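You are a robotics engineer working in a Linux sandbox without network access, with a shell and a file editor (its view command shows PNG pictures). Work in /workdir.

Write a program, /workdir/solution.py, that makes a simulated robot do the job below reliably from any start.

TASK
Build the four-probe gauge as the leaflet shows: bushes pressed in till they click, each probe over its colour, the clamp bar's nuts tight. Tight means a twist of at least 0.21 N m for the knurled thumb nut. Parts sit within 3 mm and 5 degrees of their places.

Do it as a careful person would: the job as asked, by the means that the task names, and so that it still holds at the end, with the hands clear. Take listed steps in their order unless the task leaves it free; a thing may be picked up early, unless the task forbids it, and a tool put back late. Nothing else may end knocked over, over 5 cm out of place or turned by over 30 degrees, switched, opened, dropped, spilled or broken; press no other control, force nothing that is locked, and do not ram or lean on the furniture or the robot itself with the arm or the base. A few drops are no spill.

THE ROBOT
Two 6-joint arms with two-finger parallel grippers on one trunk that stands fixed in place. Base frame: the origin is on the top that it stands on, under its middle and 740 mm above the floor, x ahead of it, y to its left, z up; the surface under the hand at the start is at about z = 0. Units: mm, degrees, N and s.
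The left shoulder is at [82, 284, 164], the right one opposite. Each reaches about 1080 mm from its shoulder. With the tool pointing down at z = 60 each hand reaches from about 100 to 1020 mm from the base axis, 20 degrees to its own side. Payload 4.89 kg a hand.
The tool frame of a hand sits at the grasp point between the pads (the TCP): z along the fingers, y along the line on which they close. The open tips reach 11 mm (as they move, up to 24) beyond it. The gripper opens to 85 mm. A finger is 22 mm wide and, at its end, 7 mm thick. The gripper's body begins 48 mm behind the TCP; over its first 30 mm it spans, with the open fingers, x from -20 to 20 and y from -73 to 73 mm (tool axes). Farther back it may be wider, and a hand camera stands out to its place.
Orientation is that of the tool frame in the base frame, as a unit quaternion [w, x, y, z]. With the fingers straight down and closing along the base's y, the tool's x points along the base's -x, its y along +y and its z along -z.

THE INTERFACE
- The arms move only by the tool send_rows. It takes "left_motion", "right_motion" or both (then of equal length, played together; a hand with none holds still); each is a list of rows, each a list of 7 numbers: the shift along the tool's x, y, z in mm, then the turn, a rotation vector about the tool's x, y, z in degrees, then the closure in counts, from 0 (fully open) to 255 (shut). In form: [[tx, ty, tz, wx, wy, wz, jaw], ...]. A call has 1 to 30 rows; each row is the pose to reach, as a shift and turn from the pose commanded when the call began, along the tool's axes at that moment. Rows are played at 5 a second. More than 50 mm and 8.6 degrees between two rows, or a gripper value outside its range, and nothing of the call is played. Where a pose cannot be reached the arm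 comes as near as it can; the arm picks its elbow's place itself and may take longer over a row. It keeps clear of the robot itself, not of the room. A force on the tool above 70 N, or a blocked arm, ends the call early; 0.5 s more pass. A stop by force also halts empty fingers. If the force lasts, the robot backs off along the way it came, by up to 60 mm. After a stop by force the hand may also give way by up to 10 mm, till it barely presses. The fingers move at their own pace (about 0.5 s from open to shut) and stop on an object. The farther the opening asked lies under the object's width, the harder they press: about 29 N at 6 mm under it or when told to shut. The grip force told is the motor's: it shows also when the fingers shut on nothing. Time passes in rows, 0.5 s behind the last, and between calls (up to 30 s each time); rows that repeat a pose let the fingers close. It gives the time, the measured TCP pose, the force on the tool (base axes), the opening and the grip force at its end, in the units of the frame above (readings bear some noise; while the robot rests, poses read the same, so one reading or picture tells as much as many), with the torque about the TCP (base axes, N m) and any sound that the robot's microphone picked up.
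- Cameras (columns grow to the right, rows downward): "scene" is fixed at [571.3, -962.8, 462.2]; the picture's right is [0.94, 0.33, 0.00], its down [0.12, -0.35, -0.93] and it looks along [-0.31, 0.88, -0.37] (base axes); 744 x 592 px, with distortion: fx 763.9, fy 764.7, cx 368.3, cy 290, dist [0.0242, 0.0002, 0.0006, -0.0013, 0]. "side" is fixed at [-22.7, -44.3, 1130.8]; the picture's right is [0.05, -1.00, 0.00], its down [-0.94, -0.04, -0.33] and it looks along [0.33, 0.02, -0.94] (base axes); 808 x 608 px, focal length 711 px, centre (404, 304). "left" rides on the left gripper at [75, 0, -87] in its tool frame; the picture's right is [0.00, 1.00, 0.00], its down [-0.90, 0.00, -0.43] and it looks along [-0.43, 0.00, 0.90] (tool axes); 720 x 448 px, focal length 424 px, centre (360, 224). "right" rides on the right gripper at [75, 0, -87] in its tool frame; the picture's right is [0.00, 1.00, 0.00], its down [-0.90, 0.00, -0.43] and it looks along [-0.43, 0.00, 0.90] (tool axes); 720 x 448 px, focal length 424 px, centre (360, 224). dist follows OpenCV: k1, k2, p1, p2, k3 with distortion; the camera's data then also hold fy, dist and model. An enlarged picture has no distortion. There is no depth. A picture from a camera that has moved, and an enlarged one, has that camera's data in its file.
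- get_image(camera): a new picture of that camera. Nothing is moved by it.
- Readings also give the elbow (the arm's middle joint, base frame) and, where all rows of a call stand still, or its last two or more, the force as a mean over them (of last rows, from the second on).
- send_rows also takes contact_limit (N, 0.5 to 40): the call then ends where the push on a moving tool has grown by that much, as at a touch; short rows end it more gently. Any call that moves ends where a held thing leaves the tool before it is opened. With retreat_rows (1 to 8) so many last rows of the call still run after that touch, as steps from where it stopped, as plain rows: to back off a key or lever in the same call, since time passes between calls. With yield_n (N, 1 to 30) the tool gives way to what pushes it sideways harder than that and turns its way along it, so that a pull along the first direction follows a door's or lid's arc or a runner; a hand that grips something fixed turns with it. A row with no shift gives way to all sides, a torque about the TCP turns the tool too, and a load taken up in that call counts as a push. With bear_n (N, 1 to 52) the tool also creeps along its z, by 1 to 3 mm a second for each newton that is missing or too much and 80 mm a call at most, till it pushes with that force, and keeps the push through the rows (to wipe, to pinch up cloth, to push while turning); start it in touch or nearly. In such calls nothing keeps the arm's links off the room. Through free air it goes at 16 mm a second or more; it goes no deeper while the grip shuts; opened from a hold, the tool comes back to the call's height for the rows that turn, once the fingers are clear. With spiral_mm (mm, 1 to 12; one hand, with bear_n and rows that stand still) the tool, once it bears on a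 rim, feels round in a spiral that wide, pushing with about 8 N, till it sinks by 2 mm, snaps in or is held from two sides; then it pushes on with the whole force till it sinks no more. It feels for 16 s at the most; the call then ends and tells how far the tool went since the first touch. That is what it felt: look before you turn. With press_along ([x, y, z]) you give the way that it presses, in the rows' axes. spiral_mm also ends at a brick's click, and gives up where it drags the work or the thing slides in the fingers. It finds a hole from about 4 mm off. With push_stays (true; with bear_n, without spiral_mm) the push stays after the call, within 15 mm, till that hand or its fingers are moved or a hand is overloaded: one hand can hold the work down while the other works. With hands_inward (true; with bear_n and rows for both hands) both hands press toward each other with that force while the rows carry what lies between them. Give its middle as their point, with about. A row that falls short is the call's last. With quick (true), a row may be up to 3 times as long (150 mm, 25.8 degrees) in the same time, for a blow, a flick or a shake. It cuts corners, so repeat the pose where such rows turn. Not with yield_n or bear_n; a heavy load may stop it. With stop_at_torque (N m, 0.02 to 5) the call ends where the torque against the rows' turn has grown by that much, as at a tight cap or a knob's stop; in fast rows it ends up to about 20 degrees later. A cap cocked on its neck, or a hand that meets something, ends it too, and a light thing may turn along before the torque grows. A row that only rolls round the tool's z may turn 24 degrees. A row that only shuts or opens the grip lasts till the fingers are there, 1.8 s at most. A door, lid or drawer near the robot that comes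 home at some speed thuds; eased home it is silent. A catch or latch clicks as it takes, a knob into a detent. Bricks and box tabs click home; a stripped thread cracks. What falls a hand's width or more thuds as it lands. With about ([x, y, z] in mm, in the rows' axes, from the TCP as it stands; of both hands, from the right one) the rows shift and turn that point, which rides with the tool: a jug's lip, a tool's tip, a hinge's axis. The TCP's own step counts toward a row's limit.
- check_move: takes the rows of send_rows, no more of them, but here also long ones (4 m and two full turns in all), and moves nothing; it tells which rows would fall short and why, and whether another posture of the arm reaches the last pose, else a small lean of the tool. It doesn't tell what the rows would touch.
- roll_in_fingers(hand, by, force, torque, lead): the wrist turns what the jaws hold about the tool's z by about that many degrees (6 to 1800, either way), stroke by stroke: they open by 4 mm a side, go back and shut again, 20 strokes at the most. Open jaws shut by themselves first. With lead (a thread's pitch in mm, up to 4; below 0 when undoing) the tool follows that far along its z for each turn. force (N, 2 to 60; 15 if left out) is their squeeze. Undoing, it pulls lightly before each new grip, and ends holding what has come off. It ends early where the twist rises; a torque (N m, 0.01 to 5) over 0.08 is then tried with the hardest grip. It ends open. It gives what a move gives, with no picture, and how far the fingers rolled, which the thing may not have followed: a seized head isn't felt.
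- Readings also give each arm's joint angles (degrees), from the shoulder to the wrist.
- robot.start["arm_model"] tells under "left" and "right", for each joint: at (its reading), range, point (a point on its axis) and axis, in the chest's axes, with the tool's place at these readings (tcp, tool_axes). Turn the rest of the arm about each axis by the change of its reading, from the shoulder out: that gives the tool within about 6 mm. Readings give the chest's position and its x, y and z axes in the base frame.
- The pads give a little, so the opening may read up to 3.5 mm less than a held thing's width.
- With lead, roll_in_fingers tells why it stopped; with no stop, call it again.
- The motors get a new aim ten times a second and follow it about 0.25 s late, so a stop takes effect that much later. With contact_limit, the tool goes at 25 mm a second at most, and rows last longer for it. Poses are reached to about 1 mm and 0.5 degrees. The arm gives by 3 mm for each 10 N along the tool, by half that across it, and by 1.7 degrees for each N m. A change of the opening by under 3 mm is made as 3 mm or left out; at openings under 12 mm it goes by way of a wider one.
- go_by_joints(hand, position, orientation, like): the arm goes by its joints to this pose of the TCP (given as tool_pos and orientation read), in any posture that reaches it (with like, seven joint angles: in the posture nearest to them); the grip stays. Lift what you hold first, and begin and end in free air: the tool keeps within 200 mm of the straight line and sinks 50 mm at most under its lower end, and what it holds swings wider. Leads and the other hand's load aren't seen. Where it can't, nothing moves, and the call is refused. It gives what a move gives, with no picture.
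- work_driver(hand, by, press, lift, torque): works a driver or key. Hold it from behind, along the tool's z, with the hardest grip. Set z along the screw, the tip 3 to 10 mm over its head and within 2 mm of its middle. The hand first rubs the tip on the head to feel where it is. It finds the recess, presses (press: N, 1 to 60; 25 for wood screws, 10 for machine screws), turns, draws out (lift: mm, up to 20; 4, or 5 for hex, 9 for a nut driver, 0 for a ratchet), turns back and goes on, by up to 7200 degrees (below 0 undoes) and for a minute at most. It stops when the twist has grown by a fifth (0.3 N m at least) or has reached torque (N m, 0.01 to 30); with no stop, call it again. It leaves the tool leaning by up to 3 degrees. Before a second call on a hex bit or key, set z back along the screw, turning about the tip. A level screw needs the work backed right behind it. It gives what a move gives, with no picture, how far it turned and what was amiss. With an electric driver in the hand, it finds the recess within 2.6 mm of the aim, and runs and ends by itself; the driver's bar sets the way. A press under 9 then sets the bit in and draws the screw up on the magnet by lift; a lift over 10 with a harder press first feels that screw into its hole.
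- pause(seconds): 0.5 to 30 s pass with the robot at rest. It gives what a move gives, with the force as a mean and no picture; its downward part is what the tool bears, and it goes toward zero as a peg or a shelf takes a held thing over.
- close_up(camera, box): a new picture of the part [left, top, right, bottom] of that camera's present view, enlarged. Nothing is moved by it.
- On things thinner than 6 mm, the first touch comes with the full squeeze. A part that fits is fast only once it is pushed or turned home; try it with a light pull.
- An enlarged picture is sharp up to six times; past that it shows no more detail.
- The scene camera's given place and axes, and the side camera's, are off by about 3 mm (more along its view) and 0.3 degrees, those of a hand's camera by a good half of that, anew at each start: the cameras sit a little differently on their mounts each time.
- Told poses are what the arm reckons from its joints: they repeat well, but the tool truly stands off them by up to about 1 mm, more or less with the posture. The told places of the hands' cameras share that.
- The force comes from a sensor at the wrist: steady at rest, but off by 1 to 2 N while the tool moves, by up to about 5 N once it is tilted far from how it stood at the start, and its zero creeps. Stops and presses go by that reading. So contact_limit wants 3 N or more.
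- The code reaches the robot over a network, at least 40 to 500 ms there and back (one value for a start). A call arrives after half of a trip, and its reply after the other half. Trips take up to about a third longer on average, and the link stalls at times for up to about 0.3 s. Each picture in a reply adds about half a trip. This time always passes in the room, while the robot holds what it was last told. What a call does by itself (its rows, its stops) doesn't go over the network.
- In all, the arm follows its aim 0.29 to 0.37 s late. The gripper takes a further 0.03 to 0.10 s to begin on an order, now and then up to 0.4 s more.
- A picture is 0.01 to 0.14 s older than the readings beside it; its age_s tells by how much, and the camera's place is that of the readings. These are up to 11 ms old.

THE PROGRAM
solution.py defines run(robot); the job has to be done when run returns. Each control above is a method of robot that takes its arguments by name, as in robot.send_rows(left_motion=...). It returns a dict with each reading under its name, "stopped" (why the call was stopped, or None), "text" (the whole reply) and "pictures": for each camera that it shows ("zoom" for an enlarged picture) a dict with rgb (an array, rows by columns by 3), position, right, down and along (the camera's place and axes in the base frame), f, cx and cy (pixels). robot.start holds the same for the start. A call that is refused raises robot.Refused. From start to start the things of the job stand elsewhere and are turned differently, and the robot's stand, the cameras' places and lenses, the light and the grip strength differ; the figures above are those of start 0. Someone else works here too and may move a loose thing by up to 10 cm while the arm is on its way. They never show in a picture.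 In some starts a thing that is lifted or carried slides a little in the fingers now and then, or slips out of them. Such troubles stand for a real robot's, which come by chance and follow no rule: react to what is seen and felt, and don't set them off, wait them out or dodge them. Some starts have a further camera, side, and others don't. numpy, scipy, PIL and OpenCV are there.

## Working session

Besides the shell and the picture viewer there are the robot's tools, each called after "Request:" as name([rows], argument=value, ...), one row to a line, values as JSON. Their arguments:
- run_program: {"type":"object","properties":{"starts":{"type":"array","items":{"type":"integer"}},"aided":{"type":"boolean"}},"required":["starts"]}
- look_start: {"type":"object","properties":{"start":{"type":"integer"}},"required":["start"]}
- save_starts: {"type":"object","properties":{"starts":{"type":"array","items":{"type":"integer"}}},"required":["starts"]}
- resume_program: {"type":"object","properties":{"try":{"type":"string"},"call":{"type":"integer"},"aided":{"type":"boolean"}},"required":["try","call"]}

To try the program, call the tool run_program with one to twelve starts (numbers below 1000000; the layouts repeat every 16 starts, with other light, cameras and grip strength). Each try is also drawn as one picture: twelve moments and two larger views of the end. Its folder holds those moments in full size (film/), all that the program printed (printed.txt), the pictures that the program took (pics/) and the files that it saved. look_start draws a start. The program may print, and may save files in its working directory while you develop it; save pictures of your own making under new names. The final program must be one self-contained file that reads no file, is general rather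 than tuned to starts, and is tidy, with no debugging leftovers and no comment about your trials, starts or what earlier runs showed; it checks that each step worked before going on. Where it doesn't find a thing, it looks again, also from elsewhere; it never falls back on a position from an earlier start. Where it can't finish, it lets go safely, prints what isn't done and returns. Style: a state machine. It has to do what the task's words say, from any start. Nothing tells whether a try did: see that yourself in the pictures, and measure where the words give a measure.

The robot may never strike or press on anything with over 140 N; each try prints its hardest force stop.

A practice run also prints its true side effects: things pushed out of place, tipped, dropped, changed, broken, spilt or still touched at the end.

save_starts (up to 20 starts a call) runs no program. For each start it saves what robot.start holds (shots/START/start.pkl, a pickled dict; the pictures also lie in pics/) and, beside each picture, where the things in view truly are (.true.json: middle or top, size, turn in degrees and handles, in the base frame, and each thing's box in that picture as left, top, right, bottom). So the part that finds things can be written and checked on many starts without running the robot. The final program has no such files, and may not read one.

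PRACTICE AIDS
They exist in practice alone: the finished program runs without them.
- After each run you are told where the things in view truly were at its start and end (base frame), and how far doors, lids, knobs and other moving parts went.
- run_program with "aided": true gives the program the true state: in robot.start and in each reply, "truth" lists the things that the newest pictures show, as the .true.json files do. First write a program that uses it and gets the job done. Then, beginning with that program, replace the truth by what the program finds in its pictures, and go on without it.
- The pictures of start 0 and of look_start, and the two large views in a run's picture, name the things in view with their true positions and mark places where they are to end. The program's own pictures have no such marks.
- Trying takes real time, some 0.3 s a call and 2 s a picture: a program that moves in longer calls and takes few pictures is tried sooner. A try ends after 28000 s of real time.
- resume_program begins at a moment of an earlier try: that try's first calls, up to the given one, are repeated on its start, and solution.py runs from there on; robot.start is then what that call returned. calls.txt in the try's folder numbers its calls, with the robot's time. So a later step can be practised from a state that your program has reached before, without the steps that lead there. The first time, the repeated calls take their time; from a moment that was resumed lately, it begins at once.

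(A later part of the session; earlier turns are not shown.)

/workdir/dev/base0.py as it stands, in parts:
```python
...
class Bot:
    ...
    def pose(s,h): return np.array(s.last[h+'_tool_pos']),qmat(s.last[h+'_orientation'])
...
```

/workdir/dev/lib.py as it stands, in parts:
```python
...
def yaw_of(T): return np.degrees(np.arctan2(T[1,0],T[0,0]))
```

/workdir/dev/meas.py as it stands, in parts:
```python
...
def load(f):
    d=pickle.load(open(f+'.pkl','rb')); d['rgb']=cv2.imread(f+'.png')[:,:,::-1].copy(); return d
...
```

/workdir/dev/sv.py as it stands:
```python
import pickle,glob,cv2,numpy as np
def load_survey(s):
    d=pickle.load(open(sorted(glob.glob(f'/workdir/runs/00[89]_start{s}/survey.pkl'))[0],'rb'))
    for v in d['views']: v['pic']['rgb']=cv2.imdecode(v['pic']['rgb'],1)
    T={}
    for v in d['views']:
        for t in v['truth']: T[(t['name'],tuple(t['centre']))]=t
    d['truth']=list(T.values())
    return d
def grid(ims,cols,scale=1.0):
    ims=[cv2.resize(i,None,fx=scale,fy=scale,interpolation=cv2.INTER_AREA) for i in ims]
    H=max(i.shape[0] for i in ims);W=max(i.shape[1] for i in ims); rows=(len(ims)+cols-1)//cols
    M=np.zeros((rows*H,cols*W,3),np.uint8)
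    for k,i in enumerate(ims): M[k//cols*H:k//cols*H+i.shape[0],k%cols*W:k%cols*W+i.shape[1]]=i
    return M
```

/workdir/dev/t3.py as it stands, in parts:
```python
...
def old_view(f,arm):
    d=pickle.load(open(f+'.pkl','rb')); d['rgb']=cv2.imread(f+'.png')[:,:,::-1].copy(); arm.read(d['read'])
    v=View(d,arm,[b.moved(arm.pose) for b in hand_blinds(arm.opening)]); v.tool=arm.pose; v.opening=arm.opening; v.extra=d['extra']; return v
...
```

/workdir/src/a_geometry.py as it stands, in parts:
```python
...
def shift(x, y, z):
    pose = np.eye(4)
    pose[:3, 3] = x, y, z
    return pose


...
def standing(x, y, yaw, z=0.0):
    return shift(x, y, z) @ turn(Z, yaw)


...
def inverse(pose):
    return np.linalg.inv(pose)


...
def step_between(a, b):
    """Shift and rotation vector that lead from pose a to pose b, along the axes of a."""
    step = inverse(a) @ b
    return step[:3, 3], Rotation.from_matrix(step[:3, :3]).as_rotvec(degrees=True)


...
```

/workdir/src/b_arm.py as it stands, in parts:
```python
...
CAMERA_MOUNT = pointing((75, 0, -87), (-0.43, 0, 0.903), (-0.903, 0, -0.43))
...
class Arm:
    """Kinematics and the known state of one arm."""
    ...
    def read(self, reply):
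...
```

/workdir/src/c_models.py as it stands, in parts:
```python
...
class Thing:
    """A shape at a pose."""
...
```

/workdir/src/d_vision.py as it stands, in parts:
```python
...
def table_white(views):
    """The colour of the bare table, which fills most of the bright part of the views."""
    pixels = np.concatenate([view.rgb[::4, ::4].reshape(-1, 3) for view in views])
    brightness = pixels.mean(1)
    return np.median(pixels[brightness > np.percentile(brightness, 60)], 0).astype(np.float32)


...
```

View /workdir/v/m.png

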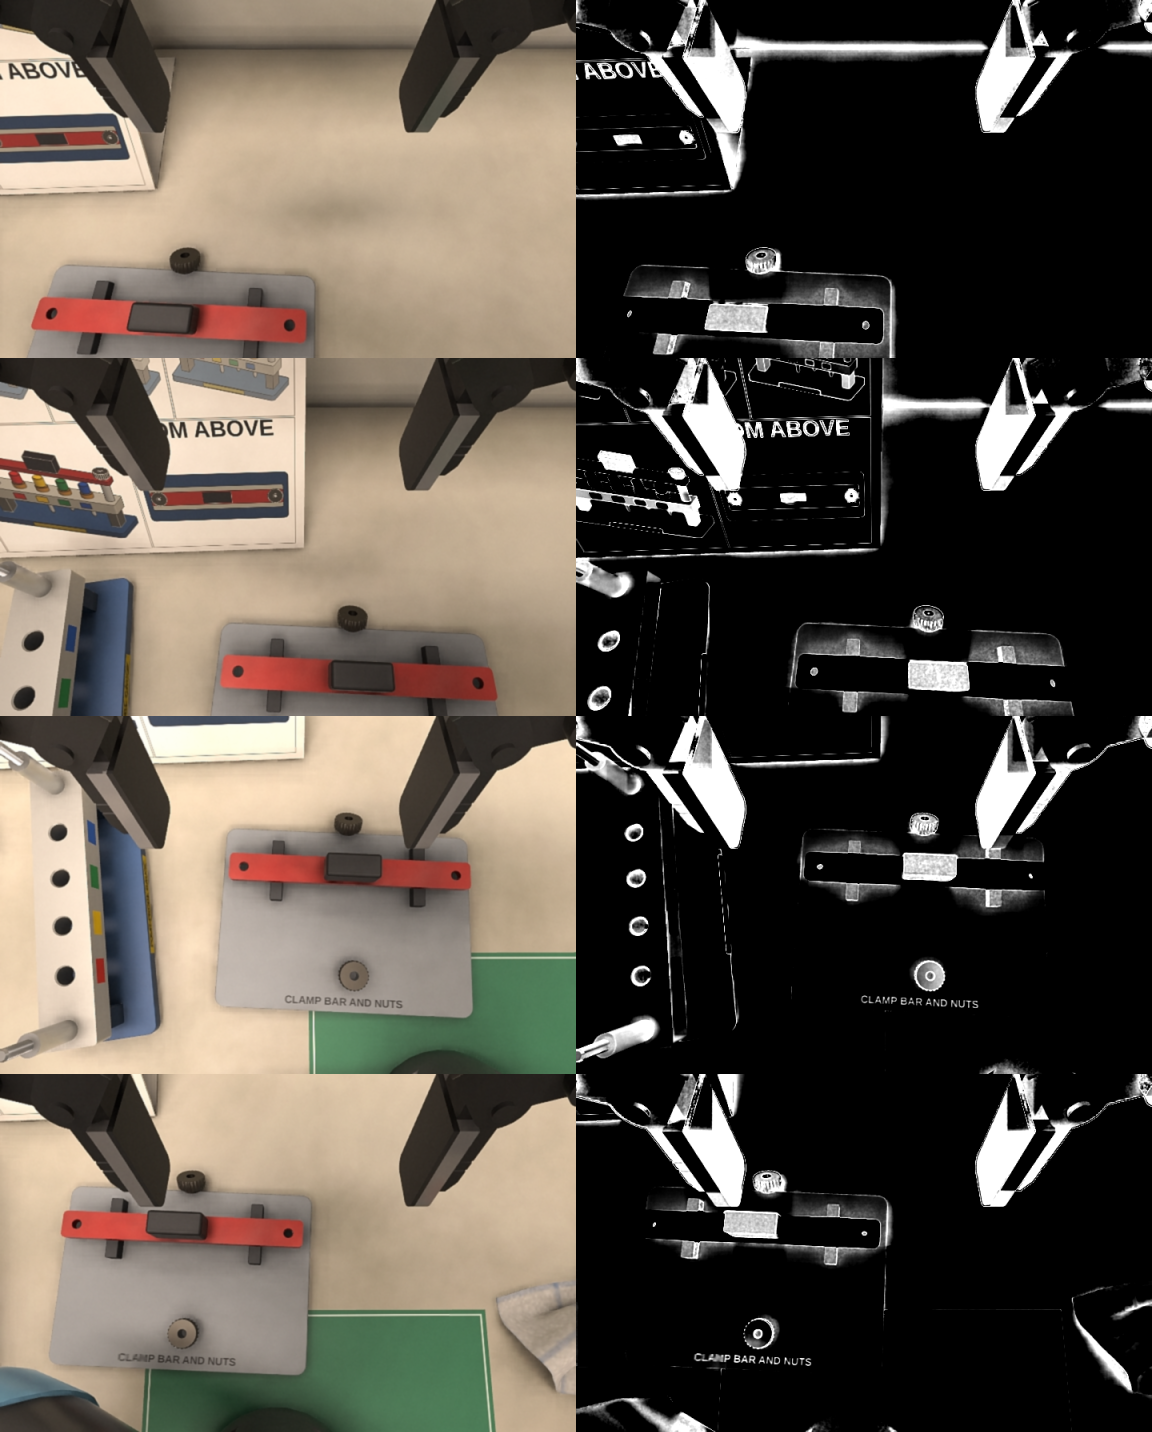

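```bash
cd /workdir; python3 - <<'E'
exec(open('/workdir/dev/lib.py').read())
for s in (0,5):
    d=load_survey(s)
    for v in d['views'][::2]:
        p=v['pic']; T=shift(*p['position']); T[:3,:3]=np.column_stack([p[k] for k in('right','down','along')])
        M=inverse(v['pose'])@T; print(s,v['arm'],*step_between(CAMERA_MOUNT,M))
import glob
for f in sorted(glob.glob('runs/006_start12/*_v*.pkl'))[:36:3]:
    d=pickle.load(open(f,'rb')); h='left' if 'left' in f else 'right'
    st=pickle.load(open('shots/12/start.pkl','rb')); a=Arm(h,st); a.read(d['read'])
    T=shift(*d['position']); T[:3,:3]=np.column_stack([d[k] for k in('right','down','along')])
    print(f[-14:],*step_between(CAMERA_MOUNT,inverse(a.pose)@T),d['f'],d['cx'],d['cy'],cv2.imread(f[:-4]+'.png').shape)
print(list(d.keys()),list(d['read'].keys()))
E
ls runs/006_start12/pics | head -20; cat runs/006_start12/pics/$(ls runs/006_start12/pics | grep zoom | grep json | head -1)
```

```text
0 left [ 0.4   1.03 -0.01] [-0.06  0.07 -0.06]
0 left [ 0.38  1.3  -0.11] [-0.05  0.05 -0.06]
0 left [-0.32  1.12 -0.4 ] [-0.01  0.18 -0.04]
0 right [-0.8   0.37  0.62] [ 0.01  0.13 -0.01]
0 right [-1.    0.37  0.62] [ 0.02  0.11 -0.02]
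0 right [-0.63  0.65  0.75] [ 0.03  0.06 -0.07]
5 left [ 0.6  -0.24 -0.89] [ 0.02  0.03 -0.05]
5 left [ 0.5  -0.28 -0.8 ] [ 0.    0.02 -0.07]
5 left [ 0.45 -0.69 -0.57] [-0.07  0.02 -0.01]
5 right [ 0.7  -0.35  0.5 ] [-0.01  0.06 -0.05]
5 right [ 0.2  -0.18  0.14] [-0.    0.03 -0.1 ]
5 right [ 0.99 -0.02  0.57] [ 0.02 -0.02 -0.12]
12/left_v0.pkl [-0.76 -0.47 -0.7 ] [ 0.08  0.01 -0.02] 424.1 360.0 224.0 (448, 720, 3)
2/left_v1z.pkl [-0.98  0.13 -0.75] [0.18 0.04 0.11] 925.4 355.6 231.6 (448, 720, 3)
12/left_v3.pkl [-0.89  0.79 -0.4 ] [ 0.09 -0.05 -0.05] 424.1 360.0 224.0 (448, 720, 3)
2/left_v4z.pkl [-0.63  0.31  0.13] [-0.01 -0.1  -0.1 ] 925.4 357.8 236.0 (448, 720, 3)
12/left_v6.pkl [ 0.18 -0.67 -0.86] [-0.02  0.07 -0.02] 424.1 360.0 224.0 (448, 720, 3)
2/left_v7z.pkl [ 0.17 -0.35 -1.26] [0.04 0.1  0.07] 925.4 362.2 231.6 (448, 720, 3)
2/right_v0.pkl [ 0.36 -0.76  0.4 ] [0.05 0.03 0.08] 424.1 360.0 224.0 (448, 720, 3)
/right_v1z.pkl [-0.47 -1.11 -0.52] [0.14 0.17 0.05] 925.4 357.8 222.9 (448, 720, 3)
2/right_v3.pkl [ 1.32 -0.33  0.55] [-0.09  0.04  0.06] 424.1 360.0 224.0 (448, 720, 3)
/right_v4z.pkl [ 0.93 -0.84  0.32] [0.01 0.04 0.01] 922.4 368.7 224.0 (448, 720, 3)
2/right_v6.pkl [-0.76 -0.81  0.4 ] [ 0.05 -0.09 -0.03] 424.1 360.0 224.0 (448, 720, 3)
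/right_v7z.pkl [-1.11 -0.6   0.03] [ 0.11 -0.05 -0.07] 925.4 353.5 227.3 (448, 720, 3)
['position', 'right', 'down', 'along', 'f', 'cx', 'cy', 'age_s', 'read', 'extra'] ['stopped', 'text', 'clock', 'left_tool_pos', 'left_orientation', 'left_wrist_force', 'left_mean force', 'left_wrist_torque', 'left_finger_gap', 'left_finger_force', 'left_joint angles', 'left_elbow', 'right_tool_pos', 'right_orientation', 'right_wrist_force', 'right_mean force', 'right_wrist_torque', 'right_finger_gap', 'right_finger_force', 'right_joint angles', 'right_elbow', "right joints allow a turn about the tool's z of", 'the left wrist leant on something, up to 7 N', 'chest position', 'chest axes', 'hardest press of base, trunk or arm so far', 'stops so far', 'truth']
000_left.json
000_left.png
000_right.json
000_right.png
000_scene.json
000_scene.png
000_side.json
000_side.png
008_left.json
008_left.png
009_zoom.json
009_zoom.png
010_zoom.json
010_zoom.png
015_left.json
015_left.png
016_zoom.json
016_zoom.png
019_left.json
019_left.png
{"position": [369.2, 382.2, 445.3], "right": [-0.0042, 1.0, -0.0036], "down": [0.9422, 0.0052, 0.335], "along": [0.335, -0.0019, -0.9422], "f": 1583.4, "cx": 1046.9, "cy": -190.4, "age_s": 0.046}
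```

```bash
cd /workdir; cat > dev/t5.py <<'E'
__name__='x'
exec(open('/workdir/dev/t3.py').read())
for h in('left','right'):
    a=Arm(h,st); V=[old_view(f'runs/006_start12/{h}_v{k}{z}',a) for k in range(9) for z in('','z')]
    a.white=table_white(V)
    print(h,'told camera - tool*mount, base axes')
    for v in V[::2]: print('   ',v.tool[:3,3].round(),round(yaw_of(v.tool)),v.told[:3,3]-(v.tool@CAMERA_MOUNT)[:3,3])
    for mode in ('cam','tool'):
        if mode=='tool':
            for v in V: v.told=v.tool@CAMERA_MOUNT
        a.mount_error=np.eye(4); th=Thing(FRAME,standing(258,-31,-90)); q=fit(th,V,[],ON_TABLE,(6,3,1.5,1),0.35,(2,2,2.5,.2,.2,.2))
        print(mode,th.at,q,*step_between(np.eye(4),a.mount_error)); D=[]
        for v in V[1::2]:
            t=Thing(FRAME,th.pose.copy()); q=fit(t,[v],[],(2,2,2,0,0,1),(1.5,1),0.01); D.append(t.at-th.at)
        print(np.array(D).T,np.std(D,0))
E
python3 dev/t5.py
```

```text
left told camera - tool*mount, base axes
    [278. -31. 187.] -180 [-0.54 -0.77  0.65]
    [193. -31. 168.] 180 [-0.6  -0.98  0.58]
    [204. -32. 259.] -180 [-0.57 -0.68  0.45]
    [258. -31. 189.] 100 [-0.76 -0.8   0.6 ]
    [248.  24. 173.] 100 [-0.56 -0.41  0.13]
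    [287. -31. 214.] -180 [-0.51 -0.88  0.58]
    [258. -31. 188.] -100 [-0.33 -0.83  0.65]
    [248. -87. 173.] -100 [-0.37 -1.1   0.63]
    [246. -48. 186.] -60 [-0.76 -0.93  0.62]
cam [256.68 -31.32   0.5 ] 0.770270598592171 [-1.91 -0.06 -3.21] [-0.11  0.02 -0.03]
[[-0.07  0.5   0.07  0.02  0.16 -0.12  0.02  0.11 -0.15]
 [ 0.12 -0.13  0.15  0.03 -0.   -0.21 -0.18 -0.31 -0.15]
 [ 0.16 -0.6  -0.39  0.01 -0.31 -0.05  0.32  0.39  0.46]] [0.18 0.15 0.35]
tool [257.59 -30.81   0.63] 0.7696697018129899 [-2.07  0.36 -3.85] [-0.04  0.04  0.03]
[[ 0.    0.11  0.01  0.02  0.1  -0.12 -0.21  0.03  0.14]
 [ 0.21  0.08 -0.16  0.06  0.24 -0.37  0.   -0.04 -0.23]
 [ 0.08 -0.21 -0.15  0.18 -0.06 -0.14  0.11  0.33  0.12]] [0.11 0.19 0.17]
right told camera - tool*mount, base axes
    [277. -31. 186.] -180 [-0.72  0.36 -0.47]
    [192. -31. 167.] -180 [-1.   -0.47 -0.52]
    [203. -32. 258.] -180 [-0.85 -0.02 -0.5 ]
    [258. -32. 188.] -100 [-1.33  0.06 -0.62]
    [247. -87. 173.] -100 [-0.98 -0.2  -0.82]
    [286. -32. 214.] -180 [-1.23  0.42 -0.38]
    [258. -32. 188.] 100 [-0.86  0.53 -0.61]
    [247.  25. 172.] 100 [-1.16  0.2  -0.45]
    [245. -18. 188.] 55 [-0.89 -0.24 -0.59]
cam [256.28 -30.6   -0.8 ] 0.7798620553028306 [-0.43 -0.91  0.49] [-0.17  0.11 -0.09]
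[[ 0.15  0.24  0.1  -0.06  0.03 -0.11 -0.04 -0.03 -0.02]
 [ 0.1  -0.26 -0.16  0.12 -0.42  0.05  0.33  0.01 -0.19]
 [ 0.09 -0.59 -0.29  0.28  0.25  0.08  0.08 -0.06 -0.16]] [0.11 0.21 0.26]
tool [257.58 -30.83   0.41] 0.779869339082157 [-0.34 -0.57 -0.08] [-0.13  0.1  -0.06]
[[-0.11 -0.01  0.24  0.03 -0.21 -0.05 -0.04  0.1   0.1 ]
 [-0.11 -0.17 -0.01 -0.06 -0.2   0.08 -0.06  0.12  0.33]
 [-0.04 -0.31 -0.05  0.15  0.35 -0.2   0.33  0.11 -0.13]] [0.13 0.15 0.22]
```

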